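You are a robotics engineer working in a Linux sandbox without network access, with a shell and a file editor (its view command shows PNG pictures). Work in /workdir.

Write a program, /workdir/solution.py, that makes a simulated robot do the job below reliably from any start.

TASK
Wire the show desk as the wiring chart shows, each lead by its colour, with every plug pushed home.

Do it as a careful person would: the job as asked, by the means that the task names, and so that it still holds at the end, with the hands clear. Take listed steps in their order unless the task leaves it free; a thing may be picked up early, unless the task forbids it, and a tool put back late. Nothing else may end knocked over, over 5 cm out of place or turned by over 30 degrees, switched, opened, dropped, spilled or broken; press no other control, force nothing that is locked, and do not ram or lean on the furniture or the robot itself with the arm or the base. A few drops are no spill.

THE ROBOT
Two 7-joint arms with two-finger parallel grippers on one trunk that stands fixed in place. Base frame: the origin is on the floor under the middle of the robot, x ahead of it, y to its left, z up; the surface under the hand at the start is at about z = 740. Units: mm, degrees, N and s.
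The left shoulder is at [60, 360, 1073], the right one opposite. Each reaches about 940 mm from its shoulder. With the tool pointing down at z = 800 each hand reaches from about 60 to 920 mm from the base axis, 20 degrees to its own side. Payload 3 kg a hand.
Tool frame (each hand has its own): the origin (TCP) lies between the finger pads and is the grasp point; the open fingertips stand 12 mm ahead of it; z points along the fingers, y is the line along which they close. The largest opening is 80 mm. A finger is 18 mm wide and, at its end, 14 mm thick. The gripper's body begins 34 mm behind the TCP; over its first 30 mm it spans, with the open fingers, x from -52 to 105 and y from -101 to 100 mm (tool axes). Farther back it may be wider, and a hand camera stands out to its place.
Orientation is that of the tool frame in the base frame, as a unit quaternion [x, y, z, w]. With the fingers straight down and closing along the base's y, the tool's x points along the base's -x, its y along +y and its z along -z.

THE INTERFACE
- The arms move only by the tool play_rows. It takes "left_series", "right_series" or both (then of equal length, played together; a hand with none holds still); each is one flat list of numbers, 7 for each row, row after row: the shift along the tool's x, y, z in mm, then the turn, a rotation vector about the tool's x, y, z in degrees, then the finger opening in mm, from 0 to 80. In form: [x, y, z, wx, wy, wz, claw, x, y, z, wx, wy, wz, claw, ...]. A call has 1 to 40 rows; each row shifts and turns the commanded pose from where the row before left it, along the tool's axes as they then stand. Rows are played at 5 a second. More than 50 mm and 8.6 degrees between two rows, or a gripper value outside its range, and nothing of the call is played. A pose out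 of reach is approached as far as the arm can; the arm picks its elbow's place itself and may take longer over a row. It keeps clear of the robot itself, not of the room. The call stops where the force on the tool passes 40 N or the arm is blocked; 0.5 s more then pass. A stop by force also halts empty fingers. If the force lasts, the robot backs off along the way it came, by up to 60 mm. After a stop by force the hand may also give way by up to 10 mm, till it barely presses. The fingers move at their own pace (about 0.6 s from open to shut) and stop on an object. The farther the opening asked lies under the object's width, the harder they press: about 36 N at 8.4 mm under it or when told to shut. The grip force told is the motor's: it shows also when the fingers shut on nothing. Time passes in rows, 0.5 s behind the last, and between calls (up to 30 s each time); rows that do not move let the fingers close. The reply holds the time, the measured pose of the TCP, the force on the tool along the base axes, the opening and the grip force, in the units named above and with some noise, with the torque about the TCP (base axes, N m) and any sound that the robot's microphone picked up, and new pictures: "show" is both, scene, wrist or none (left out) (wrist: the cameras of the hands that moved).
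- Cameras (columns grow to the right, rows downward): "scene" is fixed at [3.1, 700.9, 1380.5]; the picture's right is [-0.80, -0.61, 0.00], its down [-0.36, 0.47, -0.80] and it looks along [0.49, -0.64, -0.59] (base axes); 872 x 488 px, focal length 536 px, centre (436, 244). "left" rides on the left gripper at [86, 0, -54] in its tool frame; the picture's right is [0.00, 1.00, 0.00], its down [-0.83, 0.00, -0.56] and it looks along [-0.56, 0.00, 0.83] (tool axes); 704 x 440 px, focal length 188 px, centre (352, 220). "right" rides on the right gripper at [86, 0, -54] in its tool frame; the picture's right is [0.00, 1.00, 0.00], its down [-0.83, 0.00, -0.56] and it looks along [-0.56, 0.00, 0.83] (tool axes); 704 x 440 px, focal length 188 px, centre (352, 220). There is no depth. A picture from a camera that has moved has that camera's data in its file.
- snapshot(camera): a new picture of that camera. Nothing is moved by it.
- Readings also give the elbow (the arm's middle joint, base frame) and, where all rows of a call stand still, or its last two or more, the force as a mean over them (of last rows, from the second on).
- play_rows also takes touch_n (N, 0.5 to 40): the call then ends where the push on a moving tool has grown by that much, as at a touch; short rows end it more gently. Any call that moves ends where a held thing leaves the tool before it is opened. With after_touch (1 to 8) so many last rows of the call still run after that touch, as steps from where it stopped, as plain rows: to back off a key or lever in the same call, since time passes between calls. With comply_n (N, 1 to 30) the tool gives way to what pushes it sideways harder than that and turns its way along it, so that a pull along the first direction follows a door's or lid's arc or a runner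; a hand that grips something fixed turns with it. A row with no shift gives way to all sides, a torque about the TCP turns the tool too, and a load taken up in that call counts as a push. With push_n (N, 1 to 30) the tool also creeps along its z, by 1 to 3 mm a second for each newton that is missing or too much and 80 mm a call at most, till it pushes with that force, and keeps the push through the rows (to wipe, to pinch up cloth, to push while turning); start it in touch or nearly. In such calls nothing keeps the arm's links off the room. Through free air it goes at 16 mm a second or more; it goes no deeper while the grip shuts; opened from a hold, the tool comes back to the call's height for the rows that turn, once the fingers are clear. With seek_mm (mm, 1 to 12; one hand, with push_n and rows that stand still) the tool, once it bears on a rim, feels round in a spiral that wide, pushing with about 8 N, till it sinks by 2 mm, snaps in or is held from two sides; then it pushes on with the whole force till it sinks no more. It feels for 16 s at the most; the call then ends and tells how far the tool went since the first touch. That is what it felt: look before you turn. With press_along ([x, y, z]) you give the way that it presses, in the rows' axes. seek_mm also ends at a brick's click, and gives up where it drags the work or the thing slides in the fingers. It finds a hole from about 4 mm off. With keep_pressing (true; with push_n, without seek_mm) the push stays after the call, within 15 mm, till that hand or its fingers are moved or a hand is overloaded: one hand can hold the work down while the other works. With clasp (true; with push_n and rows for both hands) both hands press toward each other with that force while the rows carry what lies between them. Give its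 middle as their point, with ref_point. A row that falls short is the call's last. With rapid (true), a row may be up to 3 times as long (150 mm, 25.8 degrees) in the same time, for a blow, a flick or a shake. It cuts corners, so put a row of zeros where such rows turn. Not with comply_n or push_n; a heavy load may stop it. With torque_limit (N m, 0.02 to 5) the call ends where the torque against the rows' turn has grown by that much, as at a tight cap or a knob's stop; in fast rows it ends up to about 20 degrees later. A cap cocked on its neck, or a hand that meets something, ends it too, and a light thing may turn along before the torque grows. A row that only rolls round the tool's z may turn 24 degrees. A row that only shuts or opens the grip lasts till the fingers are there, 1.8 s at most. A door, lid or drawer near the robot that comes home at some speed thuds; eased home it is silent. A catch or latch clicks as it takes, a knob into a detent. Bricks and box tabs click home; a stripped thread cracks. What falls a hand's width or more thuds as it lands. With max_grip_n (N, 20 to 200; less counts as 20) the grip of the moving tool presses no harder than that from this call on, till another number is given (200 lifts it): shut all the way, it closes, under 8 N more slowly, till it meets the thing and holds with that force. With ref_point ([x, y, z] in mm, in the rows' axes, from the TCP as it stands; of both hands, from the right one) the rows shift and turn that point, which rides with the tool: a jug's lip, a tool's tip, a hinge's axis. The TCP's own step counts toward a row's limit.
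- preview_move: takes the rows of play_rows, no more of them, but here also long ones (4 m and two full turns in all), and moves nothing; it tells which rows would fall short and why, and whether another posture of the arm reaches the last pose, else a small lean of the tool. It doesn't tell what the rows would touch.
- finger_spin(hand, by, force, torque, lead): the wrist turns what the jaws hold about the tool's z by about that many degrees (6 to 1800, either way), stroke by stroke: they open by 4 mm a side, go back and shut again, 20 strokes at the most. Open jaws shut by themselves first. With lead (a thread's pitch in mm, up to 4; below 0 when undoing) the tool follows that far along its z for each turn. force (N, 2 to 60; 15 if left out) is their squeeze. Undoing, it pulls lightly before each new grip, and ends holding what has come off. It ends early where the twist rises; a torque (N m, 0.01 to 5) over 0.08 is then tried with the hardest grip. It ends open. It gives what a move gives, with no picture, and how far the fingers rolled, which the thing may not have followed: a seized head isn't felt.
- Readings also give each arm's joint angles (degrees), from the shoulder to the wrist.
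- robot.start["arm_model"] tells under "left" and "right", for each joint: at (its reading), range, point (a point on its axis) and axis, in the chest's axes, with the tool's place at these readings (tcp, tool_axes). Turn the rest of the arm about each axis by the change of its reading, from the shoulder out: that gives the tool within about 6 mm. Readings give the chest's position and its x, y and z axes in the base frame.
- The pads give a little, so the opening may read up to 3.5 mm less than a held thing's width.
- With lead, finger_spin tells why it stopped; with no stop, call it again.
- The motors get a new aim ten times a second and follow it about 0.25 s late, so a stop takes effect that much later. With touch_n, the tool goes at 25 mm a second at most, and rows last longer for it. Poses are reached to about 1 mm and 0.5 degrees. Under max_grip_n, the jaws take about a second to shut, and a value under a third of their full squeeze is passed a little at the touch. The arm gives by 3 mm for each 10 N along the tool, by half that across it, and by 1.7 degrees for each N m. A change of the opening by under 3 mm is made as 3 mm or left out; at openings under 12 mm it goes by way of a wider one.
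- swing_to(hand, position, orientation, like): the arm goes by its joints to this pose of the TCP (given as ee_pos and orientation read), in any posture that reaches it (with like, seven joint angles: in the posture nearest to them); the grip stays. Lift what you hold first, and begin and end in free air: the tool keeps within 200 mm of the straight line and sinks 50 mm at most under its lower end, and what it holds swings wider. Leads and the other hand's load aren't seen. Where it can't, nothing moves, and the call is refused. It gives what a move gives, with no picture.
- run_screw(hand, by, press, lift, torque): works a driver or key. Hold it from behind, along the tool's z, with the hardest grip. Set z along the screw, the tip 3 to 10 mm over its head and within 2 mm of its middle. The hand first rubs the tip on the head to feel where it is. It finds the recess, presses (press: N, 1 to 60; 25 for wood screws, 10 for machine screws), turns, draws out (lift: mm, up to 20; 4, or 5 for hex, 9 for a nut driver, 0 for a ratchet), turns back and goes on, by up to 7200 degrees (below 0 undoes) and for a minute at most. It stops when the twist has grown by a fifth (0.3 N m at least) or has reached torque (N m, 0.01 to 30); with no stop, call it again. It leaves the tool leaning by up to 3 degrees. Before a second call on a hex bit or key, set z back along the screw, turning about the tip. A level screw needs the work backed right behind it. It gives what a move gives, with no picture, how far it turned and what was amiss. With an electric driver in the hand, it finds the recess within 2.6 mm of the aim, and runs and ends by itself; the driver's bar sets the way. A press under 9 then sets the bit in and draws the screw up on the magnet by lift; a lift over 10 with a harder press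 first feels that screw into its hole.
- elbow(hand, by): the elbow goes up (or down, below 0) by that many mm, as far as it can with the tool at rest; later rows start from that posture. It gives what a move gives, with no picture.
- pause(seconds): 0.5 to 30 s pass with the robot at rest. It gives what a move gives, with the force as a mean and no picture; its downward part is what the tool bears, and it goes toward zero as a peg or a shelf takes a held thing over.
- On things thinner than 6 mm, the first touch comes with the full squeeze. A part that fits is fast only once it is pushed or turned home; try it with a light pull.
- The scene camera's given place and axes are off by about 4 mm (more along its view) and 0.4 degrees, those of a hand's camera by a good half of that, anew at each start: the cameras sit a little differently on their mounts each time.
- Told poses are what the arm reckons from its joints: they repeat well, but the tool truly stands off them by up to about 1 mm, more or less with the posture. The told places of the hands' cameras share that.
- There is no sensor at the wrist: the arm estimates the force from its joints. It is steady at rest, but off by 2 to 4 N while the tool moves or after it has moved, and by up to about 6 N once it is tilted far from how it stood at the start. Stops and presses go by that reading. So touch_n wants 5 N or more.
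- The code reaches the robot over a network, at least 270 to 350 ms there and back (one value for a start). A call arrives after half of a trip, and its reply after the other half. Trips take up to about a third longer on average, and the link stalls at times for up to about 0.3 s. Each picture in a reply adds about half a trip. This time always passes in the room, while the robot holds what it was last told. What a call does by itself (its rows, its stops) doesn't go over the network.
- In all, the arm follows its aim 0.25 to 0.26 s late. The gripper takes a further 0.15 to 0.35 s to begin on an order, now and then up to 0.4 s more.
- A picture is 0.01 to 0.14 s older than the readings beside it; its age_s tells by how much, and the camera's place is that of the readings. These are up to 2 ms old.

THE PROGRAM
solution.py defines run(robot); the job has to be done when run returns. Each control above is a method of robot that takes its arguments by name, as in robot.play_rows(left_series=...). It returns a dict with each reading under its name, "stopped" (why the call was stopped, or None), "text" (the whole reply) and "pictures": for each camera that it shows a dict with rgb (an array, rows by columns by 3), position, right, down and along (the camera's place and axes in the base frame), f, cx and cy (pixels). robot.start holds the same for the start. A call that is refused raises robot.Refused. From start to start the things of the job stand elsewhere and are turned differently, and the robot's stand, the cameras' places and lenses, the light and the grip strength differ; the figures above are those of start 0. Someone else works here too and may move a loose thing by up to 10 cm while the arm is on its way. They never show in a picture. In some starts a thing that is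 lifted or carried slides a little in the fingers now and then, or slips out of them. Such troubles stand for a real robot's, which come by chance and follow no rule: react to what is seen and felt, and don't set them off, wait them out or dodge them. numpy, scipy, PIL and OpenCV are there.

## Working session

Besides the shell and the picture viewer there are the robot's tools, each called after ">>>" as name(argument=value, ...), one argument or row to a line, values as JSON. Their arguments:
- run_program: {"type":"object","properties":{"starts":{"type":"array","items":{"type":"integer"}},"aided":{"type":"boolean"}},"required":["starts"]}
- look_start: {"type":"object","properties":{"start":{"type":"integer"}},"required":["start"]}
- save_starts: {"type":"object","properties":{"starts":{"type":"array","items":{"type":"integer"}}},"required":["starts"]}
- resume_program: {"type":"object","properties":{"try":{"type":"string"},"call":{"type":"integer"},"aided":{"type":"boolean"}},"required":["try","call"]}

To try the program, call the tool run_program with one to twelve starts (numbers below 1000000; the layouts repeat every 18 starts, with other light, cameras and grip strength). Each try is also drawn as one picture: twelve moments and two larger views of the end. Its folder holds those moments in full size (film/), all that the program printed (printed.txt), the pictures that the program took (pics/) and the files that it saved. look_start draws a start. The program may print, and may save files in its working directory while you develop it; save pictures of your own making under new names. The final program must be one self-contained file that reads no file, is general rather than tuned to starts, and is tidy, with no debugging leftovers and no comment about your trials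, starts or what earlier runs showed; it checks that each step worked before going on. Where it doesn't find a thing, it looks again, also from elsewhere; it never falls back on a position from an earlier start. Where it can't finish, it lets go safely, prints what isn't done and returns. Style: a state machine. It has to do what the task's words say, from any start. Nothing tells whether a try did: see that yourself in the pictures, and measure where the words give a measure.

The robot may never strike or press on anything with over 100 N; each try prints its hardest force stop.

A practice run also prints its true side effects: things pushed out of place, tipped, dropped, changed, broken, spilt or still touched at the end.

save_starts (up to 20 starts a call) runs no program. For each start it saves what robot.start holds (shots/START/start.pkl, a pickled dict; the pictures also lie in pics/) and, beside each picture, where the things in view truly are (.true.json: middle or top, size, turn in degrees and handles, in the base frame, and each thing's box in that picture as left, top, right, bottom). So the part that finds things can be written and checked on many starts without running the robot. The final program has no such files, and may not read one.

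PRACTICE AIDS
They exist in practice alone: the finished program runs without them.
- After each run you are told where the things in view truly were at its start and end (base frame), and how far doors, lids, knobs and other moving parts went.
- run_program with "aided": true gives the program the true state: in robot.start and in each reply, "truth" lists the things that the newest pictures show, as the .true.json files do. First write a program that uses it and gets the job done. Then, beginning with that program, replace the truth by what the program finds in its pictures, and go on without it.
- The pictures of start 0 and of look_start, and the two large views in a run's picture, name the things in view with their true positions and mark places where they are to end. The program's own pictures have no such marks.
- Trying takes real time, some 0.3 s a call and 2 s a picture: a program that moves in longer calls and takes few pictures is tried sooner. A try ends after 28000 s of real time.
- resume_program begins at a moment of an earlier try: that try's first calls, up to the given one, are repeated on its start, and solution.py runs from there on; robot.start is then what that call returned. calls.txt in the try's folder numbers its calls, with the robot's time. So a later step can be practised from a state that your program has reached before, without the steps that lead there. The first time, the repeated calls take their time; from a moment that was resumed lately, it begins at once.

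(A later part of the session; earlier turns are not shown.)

View /workdir/v/a.png

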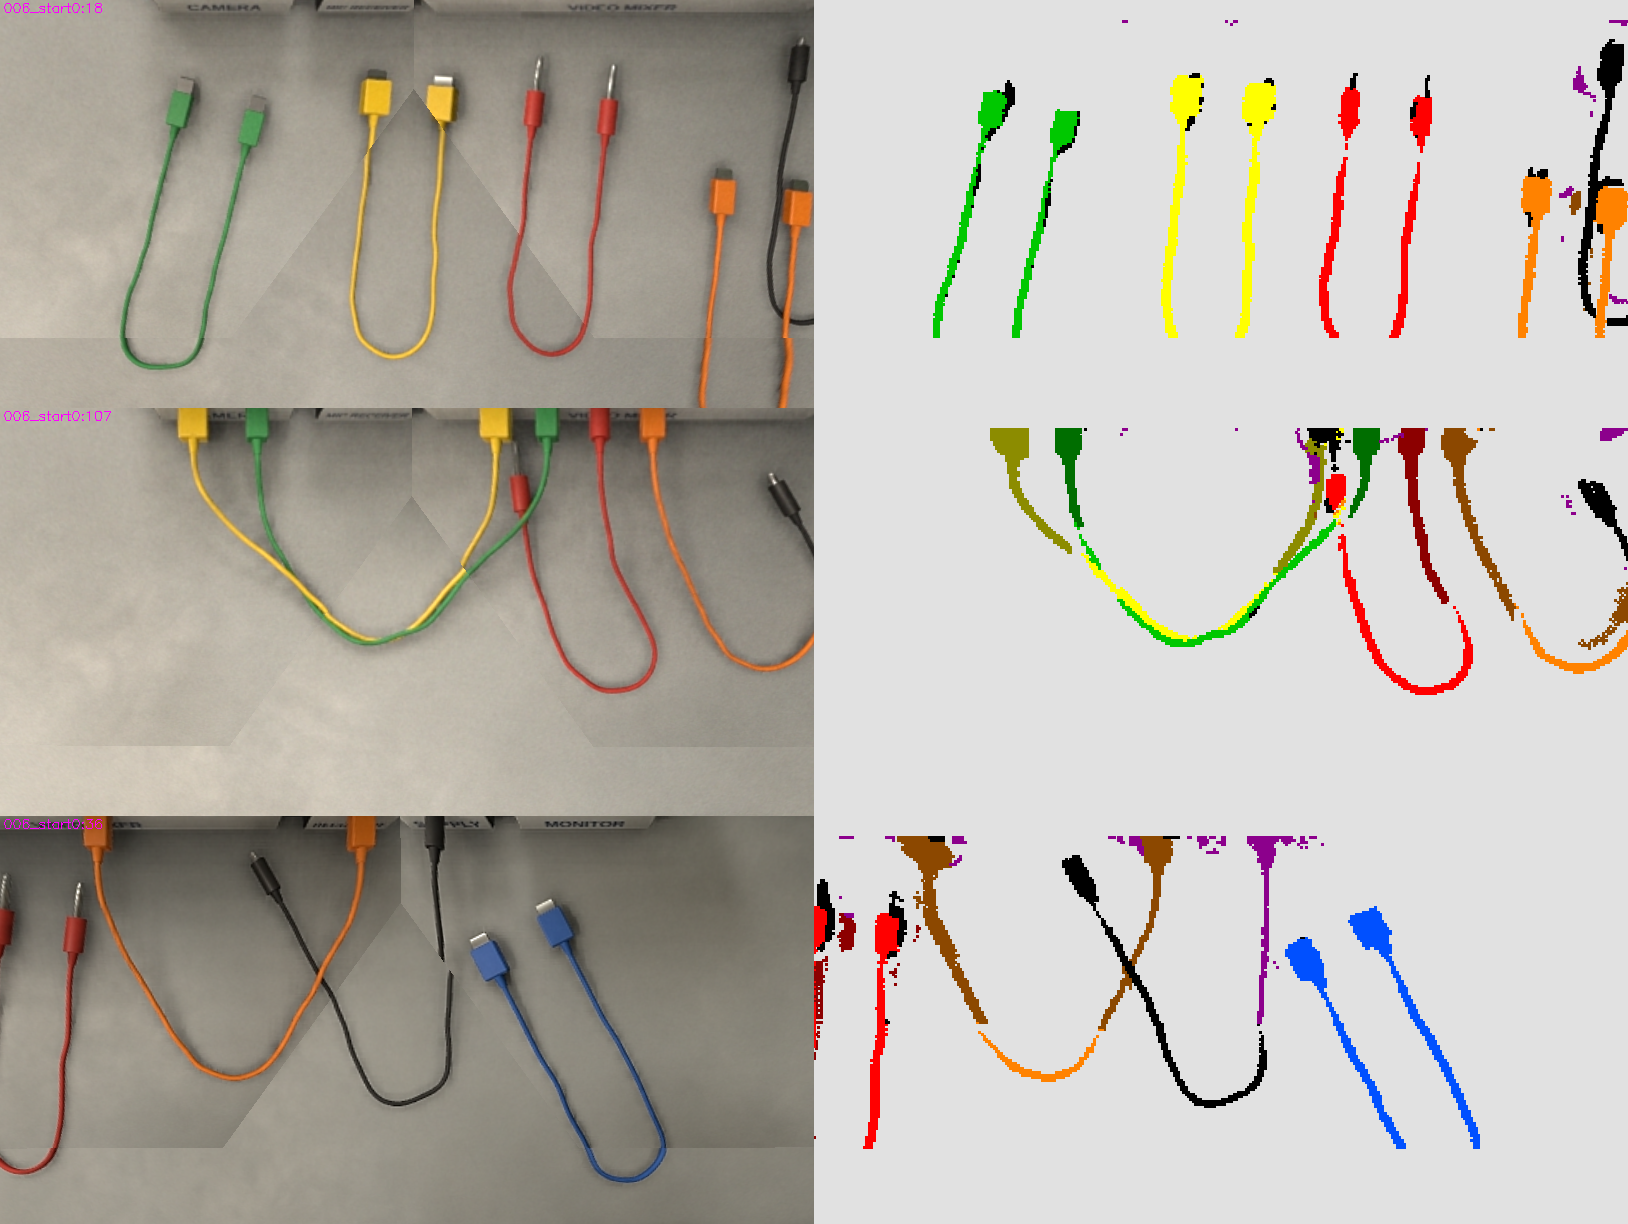

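```bash
cd /workdir && wc -l src/* && cat src/a_base.py src/b_view.py src/d_plug.py
```

```text
  133 src/a_base.py
  123 src/b_view.py
  139 src/c_desk.py
  166 src/d_plug.py
   94 src/e_cords.py
  130 src/f_grasp.py
  136 src/g_order.py
   92 src/m_arm.py
  308 src/p_job.py
 1321 total
"""Wire the show desk as its chart shows.

The program finds the row of devices, reads the chart and measures the sockets.  Then it looks
over the leads, chooses the next plug so that no cord comes to lie on one that is still loose, and
pushes it home, till the pictures show every plug in its socket.

Lengths are in mm and angles in degrees.  Poses are in the desk frame: its origin lies on the table
at the middle of the devices' fronts, with x into the panels, y to the left and z up.
"""
import itertools
from dataclasses import dataclass
from functools import cached_property

import cv2
import numpy as np
from scipy import ndimage
from scipy.optimize import least_squares
from scipy.spatial.transform import Rotation
from scipy.special import expit

TABLE_HEIGHT = 740.0
DEVICE_HEIGHT, SOCKET_HEIGHT = 60.0, 32.0
MIXER_PORTS, DEVICE_PORTS = 8, 6

BODY, BOOT = 28.0, 10.0             # lengths of a plug's body and of its strain relief
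CORD_RADIUS, CORD_LENGTH = 2.2, 400.0


@dataclass(frozen=True)
class Kind:
    """A lead's colour (hue; None for black) and the shape of its plugs."""
    hue: float
    width: float
    height: float
    tip: float
    round: bool


KINDS = {
    'yellow': Kind(46.0, 21.0, 12.0, 9.0, False),
    'green': Kind(135.0, 16.0, 14.0, 13.0, False),
    'red': Kind(2.0, 15.0, 15.0, 30.0, True),
    'orange': Kind(25.0, 17.0, 11.0, 9.0, False),
    'black': Kind(None, 13.0, 13.0, 10.0, True),
    'blue': Kind(218.0, 21.0, 12.0, 9.0, False),
}
COLOURS = list(KINDS)


# ---------------------------------------------------------------------------------- geometry

def turn(axes, *angles):
    return Rotation.from_euler(axes, [angles], degrees=True).as_matrix()[0]


def heading(yaw):
    yaw = np.radians(yaw)
    return np.stack([np.cos(yaw), np.sin(yaw), np.zeros_like(yaw)], axis=-1)


def bearing(vector):
    return np.degrees(np.arctan2(vector[1], vector[0]))


def wrap(angle, period=360.0):
    return (angle + period / 2) % period - period / 2


def box(xs, ys, zs):
    """All points with these x, y and z values."""
    return np.stack(np.meshgrid(xs, ys, zs, indexing='ij'), axis=-1).reshape(-1, 3).astype(float)


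def outside(x, y, back, front, half_width):
    """How far points lie outside a rectangle along the x axis; below 0 within it."""
    along, across = np.maximum(back - x, x - front), np.abs(y) - half_width
    return np.hypot(np.maximum(along, 0), np.maximum(across, 0)) + np.minimum(np.maximum(along, across), 0)


@dataclass(eq=False)
class Pose:
    """A place and the axes that go with it."""
    p: np.ndarray
    R: np.ndarray

    def out(self, points):
        return np.asarray(points, float) @ self.R.T + self.p

    def into(self, points):
        return (np.asarray(points, float) - self.p) @ self.R

    def __matmul__(self, other):
        return Pose(self.out(other.p), self.R @ other.R)

    def inverse(self):
        return Pose(-self.p @ self.R, self.R.T)

    def shifted(self, shift):
        return Pose(self.p + shift, self.R)

    def at_height(self, z):
        return Pose(np.array([self.p[0], self.p[1], z]), self.R)

    def nudged(self, change):
        """Shifted by change[:3] and turned by change[3:], both along its own axes."""
        change = np.asarray(change, float)
        return self @ Pose(change[:3], Rotation.from_rotvec(change[3:], degrees=True).as_matrix())

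    @property
    def yaw(self):
        return bearing(self.R[:, 0])

    @property
    def pitch(self):
        """How far the x axis points upward."""
        return np.degrees(np.arcsin(np.clip(self.R[2, 0], -1, 1)))


def level(x, y, z, yaw=0.0):
    """The upright pose at this place that faces along yaw."""
    c, s, _ = heading(yaw)
    return Pose(np.array([x, y, z], float), np.array([[c, -s, 0.0], [s, c, 0.0], [0.0, 0.0, 1.0]]))


def tool_at(x, y, z, yaw=0.0, tilt=0.0):
    """Fingers down, camera behind them, facing along yaw; tilt swings the fingers forward."""
    c, s, _ = heading(tilt)
    return level(x, y, z, yaw) @ Pose(np.zeros(3), np.array([[-c, 0.0, s], [0.0, 1.0, 0.0], [-s, 0.0, -c]]))


def facing(tool):
    return bearing(tool.R[:, 1]) - 90.0


# ---------------------------------------------------------------------------------- pictures

HUE_BANDS = {                       # lowest hue, highest hue, least chroma against the grey level
    'yellow': (36, 66, 0.30), 'green': (100, 170, 0.15), 'red': (-20, 13, 0.25),
    'orange': (13, 36, 0.40), 'blue': (195, 245, 0.22),
}


def pixel_values(image, pixels, beyond=0.0):
    """The image's values at these (column, row) places, between pixels too."""
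    if image.ndim == 3:
        return np.stack([pixel_values(image[..., k], pixels, beyond) for k in range(3)], axis=-1)
    return ndimage.map_coordinates(image, [pixels[..., 1], pixels[..., 0]], np.float32, 1, cval=beyond)


def disc(size):
    return cv2.getStructuringElement(cv2.MORPH_ELLIPSE, (size, size))


class Paint:
    """Which pixels of a picture have which lead's colour, once its greys are made neutral."""

    def __init__(self, rgb, usable, span):
        """span: a width in pixels that no black thing of interest fills."""
        grey = rgb.mean(axis=2)
        plain = usable & (grey > 0.8 * np.median(grey[usable])) & (np.ptp(rgb, axis=2) < 0.3 * grey)
        white = np.median(rgb[plain if plain.sum() > 200 else usable], axis=0)
        self.rgb = cv2.GaussianBlur((rgb / np.maximum(white, 1)).astype(np.float32), (0, 0), 0.6)
        self.grey = self.rgb.mean(axis=2)
        hue = cv2.cvtColor(self.rgb, cv2.COLOR_RGB2HSV)[..., 0]
        spread = np.ptp(self.rgb, axis=2)
        chroma = spread / np.clip(self.grey * 1.4, 0.5, 1.0)
        self.masks = {colour: ((hue - low) % 360 < high - low) & (chroma > least) & usable
                      for colour, (low, high, least) in HUE_BANDS.items()}
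        self.hued = np.any(list(self.masks.values()), axis=0)
        ground = cv2.morphologyEx(np.minimum(self.grey, 1.15), cv2.MORPH_CLOSE, disc(int(span) | 1))
        self.masks['black'] = (self.grey < 0.6 * ground) & (spread < 0.13) & usable & ~self.hued
        self._strengths = {'black': -np.log(self.grey + 0.1) / 0.8}

    def foreign(self, colour):
        return self.hued & ~self.masks[colour]

    def strength(self, colour):
        """An image that is about 1 on this colour and 0 on the greys around it."""
        if colour not in self._strengths:
            mix = np.cos(np.radians(KINDS[colour].hue - np.array([0, 120, 240])))
            tint = self.rgb @ mix.astype(np.float32) / np.sqrt(self.grey + 0.05)
            tint[self.foreign(colour)] = 0
            own = self.masks[colour]
            self._strengths[colour] = np.clip(tint / (np.median(tint[own]) if own.any() else 1.0), -0.2, 1.0)
        return self._strengths[colour]


class View:
    """A hand camera's picture, with the camera's pose corrected for the error of its mount."""

    def __init__(self, picture, frame, tool, gap, mount):
        self.rgb = np.asarray(picture['rgb'])[..., :3].astype(np.float32)
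        self.grey = self.rgb.mean(axis=2)
        u, _, v = np.linalg.svd(np.column_stack([picture[k] for k in ('right', 'down', 'along')]))
        self.told = frame.inverse() @ Pose(np.asarray(picture['position'], float), u @ v)
        self.camera = self.told.nudged(mount)
        self.f = float(picture['f'])
        self.centre = np.array([picture['cx'], picture['cy']]) - 0.5
        self.tool, self.gap = tool, gap
        self.open = self._past_gripper()

    @cached_property
    def paint(self):
        return Paint(self.rgb, self.open, np.clip(45 * self.f / self.camera.p[2], 25, 75))

    def project(self, points, camera=None):
        q = (camera or self.camera).into(points)
        return self.centre + self.f * q[..., :2] / np.maximum(q[..., 2:], 1e-3)

    def on_panel(self, pixel):
        """The point of the devices' fronts that shows at this pixel."""
        ray = self.camera.R @ [*(pixel - self.centre) / self.f, 1.0]
        return self.camera.p - ray * self.camera.p[0] / ray[0]

    def sample(self, image, points, beyond=0.0):
        return pixel_values(image, self.project(points), beyond)

    def sees(self, points):
        return self.sample(self.open, points) > 0.99

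    def outline(self, points):
        """The convex outline of these points in the picture."""
        return cv2.convexHull(self.project(points).astype(np.float32))[:, 0]

    def stencil(self, *solids):
        """The pixels that these convex solids cover."""
        mask = np.zeros(self.grey.shape, np.uint8)
        for solid in solids:
            corners = np.clip(self.outline(solid), -4000, 4000)
            cv2.fillConvexPoly(mask, np.round(corners * 16).astype(np.int32), 1, shift=4)
        return mask.astype(bool)

    def _past_gripper(self):
        solids = [box([-25, 25], [-110, 110], [-60, -32])]
        for side in (-1, 1):
            inner = self.gap / 2 - 3
            pad = box([-12, 12], side * (inner + np.array([0, 20])), [-13, 15])
            root = box([-14, 14], side * (inner + np.array([6, 36])), [-40, -24])
            solids += [pad, np.vstack([pad[pad[:, 2] < 0], root])]
        return ~self.stencil(*(self.tool.out(solid) for solid in solids))


def colour_share(views, colour, points, covered=0.0):
    """For each point, the share of the views that show this colour there.

    Another lead's colour, which may lie over it, counts as the share covered.
    """
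    own = seen = 0.0
    for view in views:
        pixels = view.project(points)
        own = own + pixel_values(view.paint.masks[colour], pixels)
        if covered:
            own = own + covered * pixel_values(view.paint.foreign(colour), pixels)
        seen = seen + pixel_values(view.open, pixels)
    return own / np.maximum(seen, 1.0)


# ---------------------------------------------------------------------------------- the plugs
# A plug's frame has its origin in the middle of the body, x toward the tip and z up.

ON_TABLE = np.array([6.0, 6.0, 2.0, 4.0, 3.0, 12.0])    # how far a fit may stray: shifts, turns
UNDER_HAND = np.array([4.0, 4.0, 0.3, 1.0, 1.0, 6.0])
IN_HAND = np.array([1.0, 0.4, 4.0, 1.0, 8.0, 1.5])
IN_SOCKET = np.array([6.0, 1.0, 1.0, 1.0, 2.0, 2.0])


def rod(radii_at):
    """The rims of a round solid along x, from pairs of x and radius."""
    angles = np.linspace(0, 2 * np.pi, 24, endpoint=False)
    return np.vstack([np.column_stack([np.full(24, x), r * np.cos(angles), r * np.sin(angles)])
                      for x, r in radii_at])


def body_points(kind):
    if kind.round:
        r, x = kind.width / 2, BODY / 2
        return rod([(-x, r - 0.5), (0.5 - x, r), (x - 0.5, r), (x, r - 0.5)])
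    half, bevel = np.array([BODY, kind.width, kind.height]) / 2, 1.3
    return np.vstack([box([-1, 1], [-1, 1], [-1, 1]) * (half - bevel * (1 - axis)) for axis in np.eye(3)])


def tip_points(kind):
    if kind.round:
        return rod([(BODY / 2, 3.2), (BODY / 2 + kind.tip, 3.2)])
    return box([BODY / 2, BODY / 2 + kind.tip], np.array([-1, 1]) * (kind.width / 2 - 2.5),
               np.array([-1, 1]) * (kind.height / 2 - 2.5))


BOOT_POINTS = rod([(-BODY / 2, 3.4), (-BODY / 2 - BOOT, 2.6)])


@dataclass(eq=False)
class Plug:
    colour: str
    pose: Pose
    match: float = 0.0              # the share of its outline that the pictures bear out

    @property
    def kind(self):
        return KINDS[self.colour]

    def top(self):
        """Points all over the top of the body, the boot and the tip."""
        kind, half = self.kind, BODY / 2
        across = np.linspace(-1, 1, 5)
        return self.pose.out(np.vstack([
            box(np.linspace(-half, half, 8), across * kind.width / 2, [kind.height / 2]),
            box(np.arange(-half - BOOT, half + kind.tip + 1, 3), across[::2] * 3.4, [3.4])]))


def outline_edges(view, colour, pose, span):
    """Points on the outline of a plug at this pose, and where the picture has an edge near each.

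    Returns the points in the plug's frame, the outline's normals, the edges' pixels and their
    weights, or None where too little of the outline shows.
    """
    kind, paint = KINDS[colour], view.paint
    body = body_points(kind)
    corners = view.project(pose.out(body)).astype(np.float32)
    hull = cv2.convexHull(corners, returnPoints=False)[:, 0]
    if not 15 < cv2.arcLength(corners[hull], True) < 900:
        return None
    points, normals = [], []
    for a, b in zip(hull, np.roll(hull, -1)):
        du, dv = corners[b] - corners[a]
        length = np.hypot(du, dv)
        count = max(int(round(length / 1.5)), int(length > 0.7))
        points += [body[a] + (body[b] - body[a]) * (k + 0.5) / count for k in range(count)]
        normals += [np.array([dv, -du]) / (length + 1e-9)] * count
    points, normals = np.array(points), np.array(normals)
    pixels = view.project(pose.out(points))
    covers = [view.outline(pose.out(BOOT_POINTS))]
    if colour == 'black':
        covers.append(view.outline(pose.out(tip_points(kind))))
    free = np.array([all(cv2.pointPolygonTest(cover, tuple(map(float, pixel)), True) < -1.5 for cover in covers)
                     for pixel in pixels + normals])
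    hidden = ~view.open | paint.foreign(colour)
    free &= pixel_values(hidden, pixels + 1.5 * normals, 1.0) + pixel_values(hidden, pixels - normals, 1.0) < 0.2
    if free.sum() < 8:
        return None
    points, normals, pixels = points[free], normals[free], pixels[free]
    steps = np.arange(-span - 1, span + 1.01, 0.25)
    profile = pixel_values(paint.strength(colour), pixels[:, None] + steps[:, None] * normals[:, None])
    drop, steps = profile[:, :-8] - profile[:, 8:], steps[4:-4]
    peak = (drop * (1 - 0.3 * (steps / span) ** 2)).argmax(axis=1)
    height = drop[np.arange(len(peak)), peak]
    near = np.clip(drop - 0.7 * height[:, None], 0, None) * (np.abs(steps - steps[peak][:, None]) < 1.6)
    edges = pixels + normals * ((near @ steps) / (near.sum(axis=1) + 1e-9))[:, None]
    return points, normals, edges, np.clip(height / 0.3, 0, 1) * (height > 0.1)


def fit_plug(views, colour, guess, freedom, reach=5.0):
    """Moves a plug from the guessed pose till its outline lies on the pictures' edges."""
    change, match = np.zeros(7), 0.0      # the pose's change, and the outline's swell in pixels
    freedom = np.append(freedom, 0.4)
    for span in (reach, reach, 3.0, 2.0, 2.0):
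        found = [(view, outline_edges(view, colour, guess.nudged(change[:6]), span)) for view in views]
        found = [(view, *edges) for view, edges in found if edges]
        if not found:
            return Plug(colour, guess)
        weight = np.concatenate([edges[-1] for edges in found])

        def misses(x):
            pose = guess.nudged(x[:6])
            return x[6] + np.concatenate([((view.project(pose.out(points)) - edges) * normals).sum(axis=1)
                                          for view, points, normals, edges, _ in found])

        change = least_squares(lambda x: np.concatenate([misses(x) * weight / 0.7, x / freedom]),
                               change, loss='soft_l1', xtol=1e-3, ftol=1e-3, max_nfev=8).x
        match = np.mean(weight * (np.abs(misses(change)) < 1.0))
    return Plug(colour, guess.nudged(change[:6]), match)


def body_share(views, plug):
    """How much of the plug's body shows its colour."""
    inside = box(np.linspace(-11, 11, 7), np.linspace(-1, 1, 3) * (plug.kind.width / 2 - 3), [0])
    return colour_share(views, plug.colour, plug.pose.out(inside), 0.5).mean()


def tail_share(views, plug):
    """How well the pictures show a cord of the plug's colour behind it and none ahead of it."""
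    steps = np.arange(3.0, 28.0, 2.0)
    bends = np.arange(-4, 5)[:, None] * 2.0 * (np.clip(steps - BOOT, 0, None) / 18) ** 1.5
    line = np.stack(np.broadcast_arrays(BODY / 2 + steps, bends, -steps / 12), axis=-1)
    behind, ahead = (colour_share(views, plug.colour, plug.pose.out(line * [way, 1, 1]), 0.5).mean(axis=1).max()
                     for way in (-1, 1))
    return behind - 0.5 * ahead


def find_plugs(views, colour, area):
    """The loose plugs of this colour in this area of the table, best first."""
    kind = KINDS[colour]
    points = area.grid(kind.height / 2)
    fill = ndimage.gaussian_filter(colour_share(views, colour, points), 4.0 / area.cell)
    fill -= 0.5 * ndimage.uniform_filter(fill, int(50 / area.cell))
    peaks = np.argwhere((fill > 0.45) & (fill == ndimage.maximum_filter(fill, int(18 / area.cell))))
    inside = box(np.linspace(-12, 12, 7), np.linspace(-1, 1, 3) * (kind.width / 2 - 2), [0])
    beside = box(np.linspace(-12, 12, 7), np.array([-1, 1]) * (kind.width / 2 + 4), [0])
    tail = box(np.arange(-17, -38, -4), [0], [-1])
    axes = np.array([level(0, 0, 0, yaw).R for yaw in range(0, 360, 6)])
    shifts = box(np.arange(-9, 10, 3), [-2, 0, 2], [0])
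    plugs = []
    for peak in sorted(map(tuple, peaks), key=lambda peak: -fill[peak])[:7]:
        if any(np.linalg.norm(plug.pose.p - points[peak]) < 14 for plug in plugs):
            continue

        def cover(local):
            places = np.einsum('yij,skj->yski', axes, shifts[:, None] + local) + points[peak]
            return colour_share(views, colour, places).mean(axis=2)

        score = cover(inside) - 0.6 * cover(beside) + 0.5 * cover(tail) - 0.3 * cover(tail[:2] * [-1, 1, 1])
        k, j = np.unravel_index(score.argmax(), score.shape)
        plug = fit_plug(views, colour, Pose(points[peak] + axes[k] @ shifts[j], axes[k]), ON_TABLE)
        reverse = Plug(colour, plug.pose.nudged([0, 0, 0, 0, 0, 180]), plug.match)
        plug = max(plug, reverse, key=lambda way: tail_share(views, way))
        if (plug.match > 0.55 and kind.height / 2 - 3 < plug.pose.p[2] < 24 and plug.pose.p[0] < -5
                and body_share(views, plug) > 0.6 and tail_share(views, plug) > 0.2):
            plugs.append(plug)
    plugs.sort(key=lambda plug: -plug.match)
    return [plug for k, plug in enumerate(plugs)
            if all(np.linalg.norm(plug.pose.p - better.pose.p) > 11 for better in plugs[:k])]
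```

```bash
cd /workdir && cat src/e_cords.py src/f_grasp.py src/g_order.py
```

```text
# ---------------------------------------------------------------------------------- the cords

class Area:
    """The part of the table before the devices that one arm looks after, as a grid."""
    cell = 2.0

    def __init__(self, side):
        self.xs = np.arange(-330.0, -7.0, self.cell)
        self.ys = np.arange(-340.0, 340.0, self.cell) + 220.0 * side

    def grid(self, z):
        return np.stack(np.broadcast_arrays(self.xs[:, None], self.ys, z), axis=-1)

    def cells(self, points):
        """The (column, row) places of these points in the grid."""
        return (points[..., [1, 0]] - [self.ys[0], self.xs[0]]) / self.cell


class Cords:
    """Where each lead lies or hangs: the points in space that all views leave to its colour."""

    def __init__(self, views, area):
        self.area = area
        heights = np.arange(CORD_RADIUS, SOCKET_HEIGHT + 12, 3.0)[:, None, None]
        space = np.stack([area.grid(z) for z in heights.ravel()])
        codes = [self._codes(view, space) for view in views]
        possible = np.all(codes, axis=0)
        self.points, self.maps = {}, {}
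        for bit, colour in enumerate(COLOURS):
            filled = possible & (sum(code >> bit & 1 for code in codes) >= 2)
            flat = filled[0]
            aloft = filled & (ndimage.distance_transform_edt(~flat) * area.cell > 3 + 0.4 * heights)
            count = aloft.sum(axis=0)
            height = np.where(count, (aloft * heights).sum(axis=0) / np.maximum(count, 1), CORD_RADIUS)
            self.maps[colour] = flat | (count > 1)
            self.points[colour] = area.grid(height)[self.maps[colour]]

    @staticmethod
    def _codes(view, points):
        """One bit for each colour that the view shows at a point, and all bits where it can't see."""
        image = np.where(view.open, 0, 128).astype(np.uint8)
        for bit, colour in enumerate(COLOURS):
            image |= cv2.dilate(view.paint.masks[colour].astype(np.uint8), disc(3)) << bit
        pixels = view.project(points)
        return ndimage.map_coordinates(image, [pixels[..., 1], pixels[..., 0]], order=0, cval=128)

    def trace(self, plug, length):
        """Follows the cord from this plug's boot; returns poses 5 mm apart that face along it."""
        ridge = ndimage.gaussian_filter(self.maps[plug.colour].astype(np.float32), 1.2)
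        here = level(*plug.pose.out([-BODY / 2 - BOOT, 0, 0])[:2], 0, plug.pose.yaw + 180)
        bends = np.arange(-40.0, 41.0, 4.0)
        path, found = [], 0
        while len(path) < min(length / 5, found + 5):
            probes = here.p + heading(here.yaw + bends)[:, None] * np.array([[4.0], [7.0], [10.0], [13.0]])
            score = pixel_values(ridge, self.area.cells(probes)).mean(axis=1) - 0.002 * np.abs(bends)
            yaw = here.yaw + bends[score.argmax()]
            here = level(*(here.p + 5 * heading(yaw)), yaw)
            path.append(here)
            if pixel_values(ridge, self.area.cells(here.p[None]))[0] > 0.3:
                found = len(path)
        return path[:found]

    def around(self, plug, tail=30.0):
        """For each colour, its points without this plug itself and the first stretch of its cord."""
        kind, half = plug.kind, BODY / 2
        points = dict(self.points)
        own = points[plug.colour]
        x, y, _ = plug.pose.into(own).T
        keep = outside(x, y, -half - BOOT, half, kind.width / 2) > 7
        for step in self.trace(plug, tail):
            keep &= np.hypot(*(own - step.p)[:, :2].T) > 7
        points[plug.colour] = own[keep]
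        x, y, _ = plug.pose.into(points['black']).T       # a metal tip and shadows may look black
        points['black'] = points['black'][outside(x, y, half, half + kind.tip, kind.width / 2 - 2) > 4]
        return points


def guess_cord(first, second, bend_y):
    """The likely run of a cord between two plug poses: a V with its bend at this y.

    Returns its points, and how unsure each is.
    """
    a, b = (pose.out([[-BODY / 2 - BOOT, 0, 0], [-BODY / 2 - BOOT - 10, 0, 0]]) for pose in (first, second))
    bends = box(min(a[1, 0], b[1, 0]) - np.arange(0.0, 220.0, 4.0), [bend_y], [0])
    lengths = np.linalg.norm(bends - a[1], axis=1) + np.linalg.norm(bends - b[1], axis=1)
    corners = np.vstack([a, bends[np.abs(lengths - CORD_LENGTH).argmin()], b[::-1]])
    run = np.append(0, np.cumsum(np.linalg.norm(np.diff(corners, axis=0), axis=1)))
    along = np.linspace(0, run[-1], 81)
    points = np.column_stack([np.interp(along, run, corners[:, k]) for k in range(3)])
    sag = np.maximum(first.p[2] - 0.3 * along, second.p[2] - 0.3 * along[::-1])
    points[:, 2] = np.maximum(sag, CORD_RADIUS)
    return points, 2.0 + 0.06 * np.minimum(along, along[::-1])


# ---------------------------------------------------------------------------------- grasps

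PAD, FINGER, FINGERTIP = 9.0, 14.0, 12.0    # a finger's half width, its thickness, its end past the TCP
TILT, GRIP_BACK = 8.0, 3.0                  # the usual grasp: the TCP lies this far behind a body's middle
ON_THE_TABLE, OVER_A_CORD = 1.2, 5.4        # heights of the fingertips
CORD_GAP = 14.0

HAND_POINTS = np.vstack([
    box([-21, 21], np.linspace(-102, 102, 35), [-34]),
    box([-26, 26], np.linspace(-102, 102, 35), [-50, -90]),
    box([-52], [-30, 0, 30], [-47, -80]),
    box([70, 105], [-16, 16], [-35, -50]),
])


@dataclass
class Grasp:
    tool: Pose
    gap: float
    cost: float = 0.0
    path: tuple = ()                # for a tug: the tool's poses as it draws the cord along


def reach_down(point, yaw, tilt=TILT, tips=ON_THE_TABLE):
    """The tool over this point, with its fingertips at the height tips."""
    c, s, _ = heading(tilt)
    return tool_at(point[0], point[1], tips + FINGERTIP * c + PAD * s, yaw, tilt)


def usual_grasp(plug):
    return reach_down(plug.pose.out([-GRIP_BACK, 0, 0]), plug.pose.yaw)


def hand_room(tool, gap):
    """The least distance of the hand from the devices and from what stands on them or out of them."""
    fingers = tool.out(box([-PAD, PAD], np.array([-1, 1]) * (gap / 2 + FINGER), [-8, FINGERTIP]))
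    x, _, z = tool.out(HAND_POINTS).T
    steps = ((-BODY - BOOT, SOCKET_HEIGHT + 5), (0.0, DEVICE_HEIGHT + 3), (42.0, DEVICE_HEIGHT + 100))
    return min(-fingers[:, 0].max(), *(np.maximum(front - x, z - top).min() for front, top in steps))


def finger_room(tool, gap, points):
    """How far these points stay from the fingers and the space between them, all the way down."""
    lowest = tool.out([PAD, 0, FINGERTIP])
    x, y, z = level(*lowest, facing(tool)).into(points).T
    slant = np.clip(z, 0, None) * np.tan(np.radians(-tool.pitch))
    room = outside(x, y, -slant, 2 * PAD, gap / 2 + FINGER + np.clip(z - 22, 0, 17))
    return room[z > -CORD_RADIUS - 0.5].min(initial=np.inf)


def over_plug(plug, points):
    """How far each point lies outside the plug's body and tip, seen from above."""
    x, y, _ = plug.pose.into(points).T
    return np.minimum(outside(x, y, -BODY / 2, BODY / 2, plug.kind.width / 2),
                      outside(x, y, 0, BODY / 2 + plug.kind.tip, 3.5))


def hindrance(plug, points, blur=2.0):
    """How likely things at these points are to bar the fingers from this plug, from 0 to 1."""
    x, y, _ = plug.pose.into(points).T
    beside = expit(-outside(x, y, -BODY / 2, 7, plug.kind.width / 2 + 20) / blur)
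    over = expit(-(over_plug(plug, points) + 1) / blur)
    return np.maximum(over, beside * np.where(points[:, 2] > 8, 1.0, 0.3)).max(initial=0.0)


def plan_grasp(plug, cords, solids):
    """The best way to take this plug and nothing else, clear of the cords and solids; or None."""
    kind = plug.kind
    cords, solids = (points[np.hypot(*(points - plug.pose.p)[:, :2].T) < 70] for points in (cords, solids))
    if abs(plug.pose.yaw) > 110 or (over_plug(plug, cords[cords[:, 2] > plug.pose.p[2] - 9]) < -1).any():
        return None
    choices = ([(skew, abs(skew) / 60) for skew in range(-30, 31, 6)],
               [(TILT, 0.0), (12.0, 0.05), (16.0, 0.12)],
               [(GRIP_BACK, 0.0), (7.0, 0.1), (0.0, 0.1)],
               [(ON_THE_TABLE, 0.0), (OVER_A_CORD, 0.4 if kind.round else 0.3)],
               [(9.0, 0.0), (5.5, 0.08)])
    options = sorted((sum(cost for _, cost in option), *(value for value, _ in option))
                     for option in itertools.product(*choices))
    for cost, skew, tilt, back, tips, slack in options:
        c, s, _ = heading(abs(skew))
        gap = (kind.width + 2 * PAD * s) / c + slack
        tips = max(tips, plug.pose.p[2] - kind.height / 2)
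        tool = reach_down(plug.pose.out([-back, 0, 0]), plug.pose.yaw + skew, tilt, tips)
        if (cost < 0.8 and finger_room(tool, gap, cords) > 0.5 and finger_room(tool, gap, solids) > 2
                and hand_room(tool, gap) > 4):
            return Grasp(tool, gap, cost)
    return None


def plan_tug(plug, cords, solids, anchor):
    """How to draw a plug that can't be gripped to a free place by its cord; or None.

    anchor: where the lead's other end is.
    """
    reach = 170.0
    others = np.vstack([*cords.around(plug, reach).values(), solids])
    others = others[np.hypot(*(others - plug.pose.p)[:, :2].T) < reach + 150]
    aloft = others[others[:, 2] > 12]
    options = []
    for k, spot in list(enumerate(cords.trace(plug, reach)))[2::2]:
        tool = reach_down(spot.p, wrap(spot.yaw, 180.0))
        if (hand_room(tool, CORD_GAP) < 5 or finger_room(tool, CORD_GAP, others) < 1
                or finger_room(tool, CORD_GAP, np.vstack([solids, plug.top()])) < 4):
            continue
        link = (spot.p - plug.pose.p)[:2]
        for angle, distance in itertools.product(range(-80, 81, 20), (35, 55, 80, 110)):
            moves = []
            for gone in np.linspace(0, distance, 5)[1:]:
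                lag = 2 * np.arctan(np.tan(np.radians(angle) / 2) * np.exp(-gone / np.linalg.norm(link)))
                hand = spot.p + gone * heading(bearing(link) + angle)
                moves.append(level(*hand, angle - np.degrees(lag)) @ level(*-spot.p))
            drawn = Plug(plug.colour, moves[-1] @ plug.pose)
            slack = CORD_LENGTH - 5 * k - np.linalg.norm(hand - anchor)
            if hand[0] > -270 and slack > 40 and hand_room(usual_grasp(drawn), 30) > 12:
                cost = hindrance(drawn, others, 5.0) + distance / 800 + k / 120 + abs(drawn.pose.yaw) / 250
                options.append((cost, tool, moves))
    best = None
    for cost, tool, moves in sorted(options, key=lambda option: option[0]):
        if best and cost > best.cost:
            break
        path = tuple((move @ tool).shifted([0, 0, 7.0]) for move in moves)
        if any(hand_room(pose, CORD_GAP) < 5 or finger_room(pose, CORD_GAP, solids) < 3 for pose in path):
            continue
        cost += 0.3 * any(finger_room(pose, 5.0, aloft) < 0 for pose in path)
        cost += 0.1 * sum((over_plug(Plug(plug.colour, move @ plug.pose), others) < 0).any() for move in moves)
        if best is None or cost < best.cost:
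            best = Grasp(tool, CORD_GAP, cost, path)
    return best


# ---------------------------------------------------------------------------------- the order

@dataclass(eq=False)
class End:
    """A socket that the chart wants filled, and the plug that is meant for it."""
    colour: str
    name: str
    arm: 'Arm'
    y: float
    plug: Plug = None               # as last seen
    partner: 'End' = None
    home: bool = False
    tries: int = 0
    set_aside: int = 0
    missed: bool = False            # the last grasp failed

    @property
    def seat(self):
        """The pose of a plug that is home."""
        return level(-BODY / 2, self.y, SOCKET_HEIGHT)

    @property
    def pose(self):
        return self.plug.pose if self.plug else self.seat

    @property
    def in_socket(self):
        return self.plug is not None and np.linalg.norm(self.plug.pose.p - self.seat.p) < 12


class Planner:
    """Weighs the orders in which the loose plugs could go in by how many get covered on the way."""

    def __init__(self, ends, loose, cords):
        self.ends, self.loose, self.cords = ends, loose, cords
        self.around = {end: cords[end.arm].around(end.plug) for end in loose}
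        nothing = np.zeros((0, 3))
        self.by_panel = {end: plan_grasp(end.plug, nothing, nothing) for end in loose}
        self.grasps = {end: plan_grasp(end.plug, np.vstack(list(self.around[end].values())), self.solids(end))
                       for end in loose}

    def solids(self, end):
        """The points of all plugs but this end's."""
        return np.vstack([np.zeros((0, 3))] + [other.plug.top() for other in self.ends if other.plug and other is not end])

    def bend(self, end, poses):
        """The y of a lead's bend once its ends are at these poses."""
        pair = (end, end.partner)
        points = self.cords[end.arm].points[end.colour]
        if all(poses[e].p[2] == SOCKET_HEIGHT or e.home for e in pair) or not len(points):
            return np.mean([poses[e].p[1] for e in pair])
        far = sum(np.linalg.norm(points - e.pose.p, axis=1) for e in pair)
        y = points[np.abs(far - min(far.max(), CORD_LENGTH + 30)).argmin(), 1]
        for e in pair:
            forward, sideways, _ = poses[e].p - e.pose.p
            y += 0.5 * sideways + 0.3 * forward * np.sign(e.y - e.partner.y)
        return y

    def risks(self, colour, moved):
        """How much this lead hinders each loose plug, once the ends in moved have these poses."""
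        pair = [end for end in self.ends if end.colour == colour]
        poses = {end: moved.get(end, end.pose) for end in pair}
        tops = {end: Plug(colour, poses[end]).top() for end in pair}
        guessed = any(end in moved for end in pair)
        if guessed:
            cord, blur = guess_cord(*poses.values(), self.bend(pair[0], poses))
        risks = []
        for end in self.loose:
            plug = Plug(end.colour, moved.get(end, end.pose))
            if guessed:
                far = np.linalg.norm(cord - plug.pose.p, axis=1) > 70 if end in pair else slice(None)
                risk = hindrance(plug, cord[far], blur[far])
            else:
                risk = hindrance(plug, self.around[end][colour])
            risks.append(max(risk, hindrance(plug, np.vstack([tops[other] for other in pair if other is not end]))))
        return np.array(risks)

    def costs(self, aside):
        """For each loose end, the cost of the best order that begins with it.

        aside: the poses to which plugs are moved beforehand, by their ends.
        """
        count = len(self.loose)
        sets, bits = np.arange(1 << count), np.arange(count)[:, None]
        done = sets >> bits & 1
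        step = np.zeros(done.shape)
        for colour in COLOURS:
            own = [k for k, end in enumerate(self.loose) if end.colour == colour]
            for state in itertools.product((0, 1), repeat=len(own)):
                seated = {self.loose[k]: self.loose[k].seat for k, flag in zip(own, state) if flag}
                step[:, (done[own].T == state).all(axis=1)] += self.risks(colour, {**aside, **seated})[:, None]
        for k, end in enumerate(self.loose):
            if end not in aside:
                step[k] += self.by_panel[end].cost if self.by_panel[end] else 1.0
            if not aside:
                step[k, 0] = self.grasps[end].cost if self.grasps[end] else 1.0
        step = np.minimum(step, 1.0) * (1 + 0.05 * done.sum(axis=0))
        for k, end in enumerate(self.loose):
            if end.partner in self.loose:       # the first end to move drags the other along
                forward, sideways, _ = end.seat.p - aside.get(end, end.pose).p
                inward = sideways * np.sign(end.partner.y - end.y)
                drag = forward / 400 + max(inward / 400, -inward / 1000)
                step[k] += drag * (1 - done[self.loose.index(end.partner)])
        to_go = np.zeros(len(sets))
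        for _ in self.loose:
            total = np.where(done, np.inf, step + to_go[sets | 1 << bits])
            to_go = np.append(total.min(axis=0)[:-1], 0.0)
        return dict(zip(self.loose, total[:, 0]))

    def free_spots(self, end):
        """The poses on the table where this end's plug could be laid down, nearest first."""
        points = np.vstack([*self.around[end].values(), self.solids(end)])
        spots = [level(x, end.pose.p[1] + y, end.plug.kind.height / 2)
                 for x in (-70, -100, -135, -170, -205) for y in range(-100, 101, 20)]
        spots = [spot for spot in spots if hindrance(Plug(end.colour, spot), points) < 0.05
                 and np.linalg.norm(spot.p - end.partner.pose.p) < 0.7 * CORD_LENGTH]
        return sorted(spots, key=lambda spot: np.linalg.norm(spot.p - end.pose.p))

    def next_move(self, arm):
        """The end to take next, and where to lay its plug aside (None: it goes into its socket).

        arm: the one that is at work, and goes on where it is all the same.
        """
        costs = self.costs({})
        first = min(costs, key=lambda end: costs[end] + 0.05 * (end.arm is not arm) + 0.1 * end.tries)
        best = (costs[first], first, None)
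        for end, risk in zip(self.loose, self.risks(first.colour, {first: first.seat})):
            if end is not first and risk > 0.4 and self.grasps[first] and self.grasps[end] and end.set_aside < 2:
                for spot in self.free_spots(end)[:24]:
                    shift = spot.p - end.pose.p
                    cost = 0.3 + self.grasps[end].cost + np.linalg.norm(shift) / 600 + max(shift[0], 0) / 400
                    cost += min(self.costs({end: spot}).values())
                    best = min(best, (cost, end, spot), key=lambda move: move[0])
        return best[1:]
```

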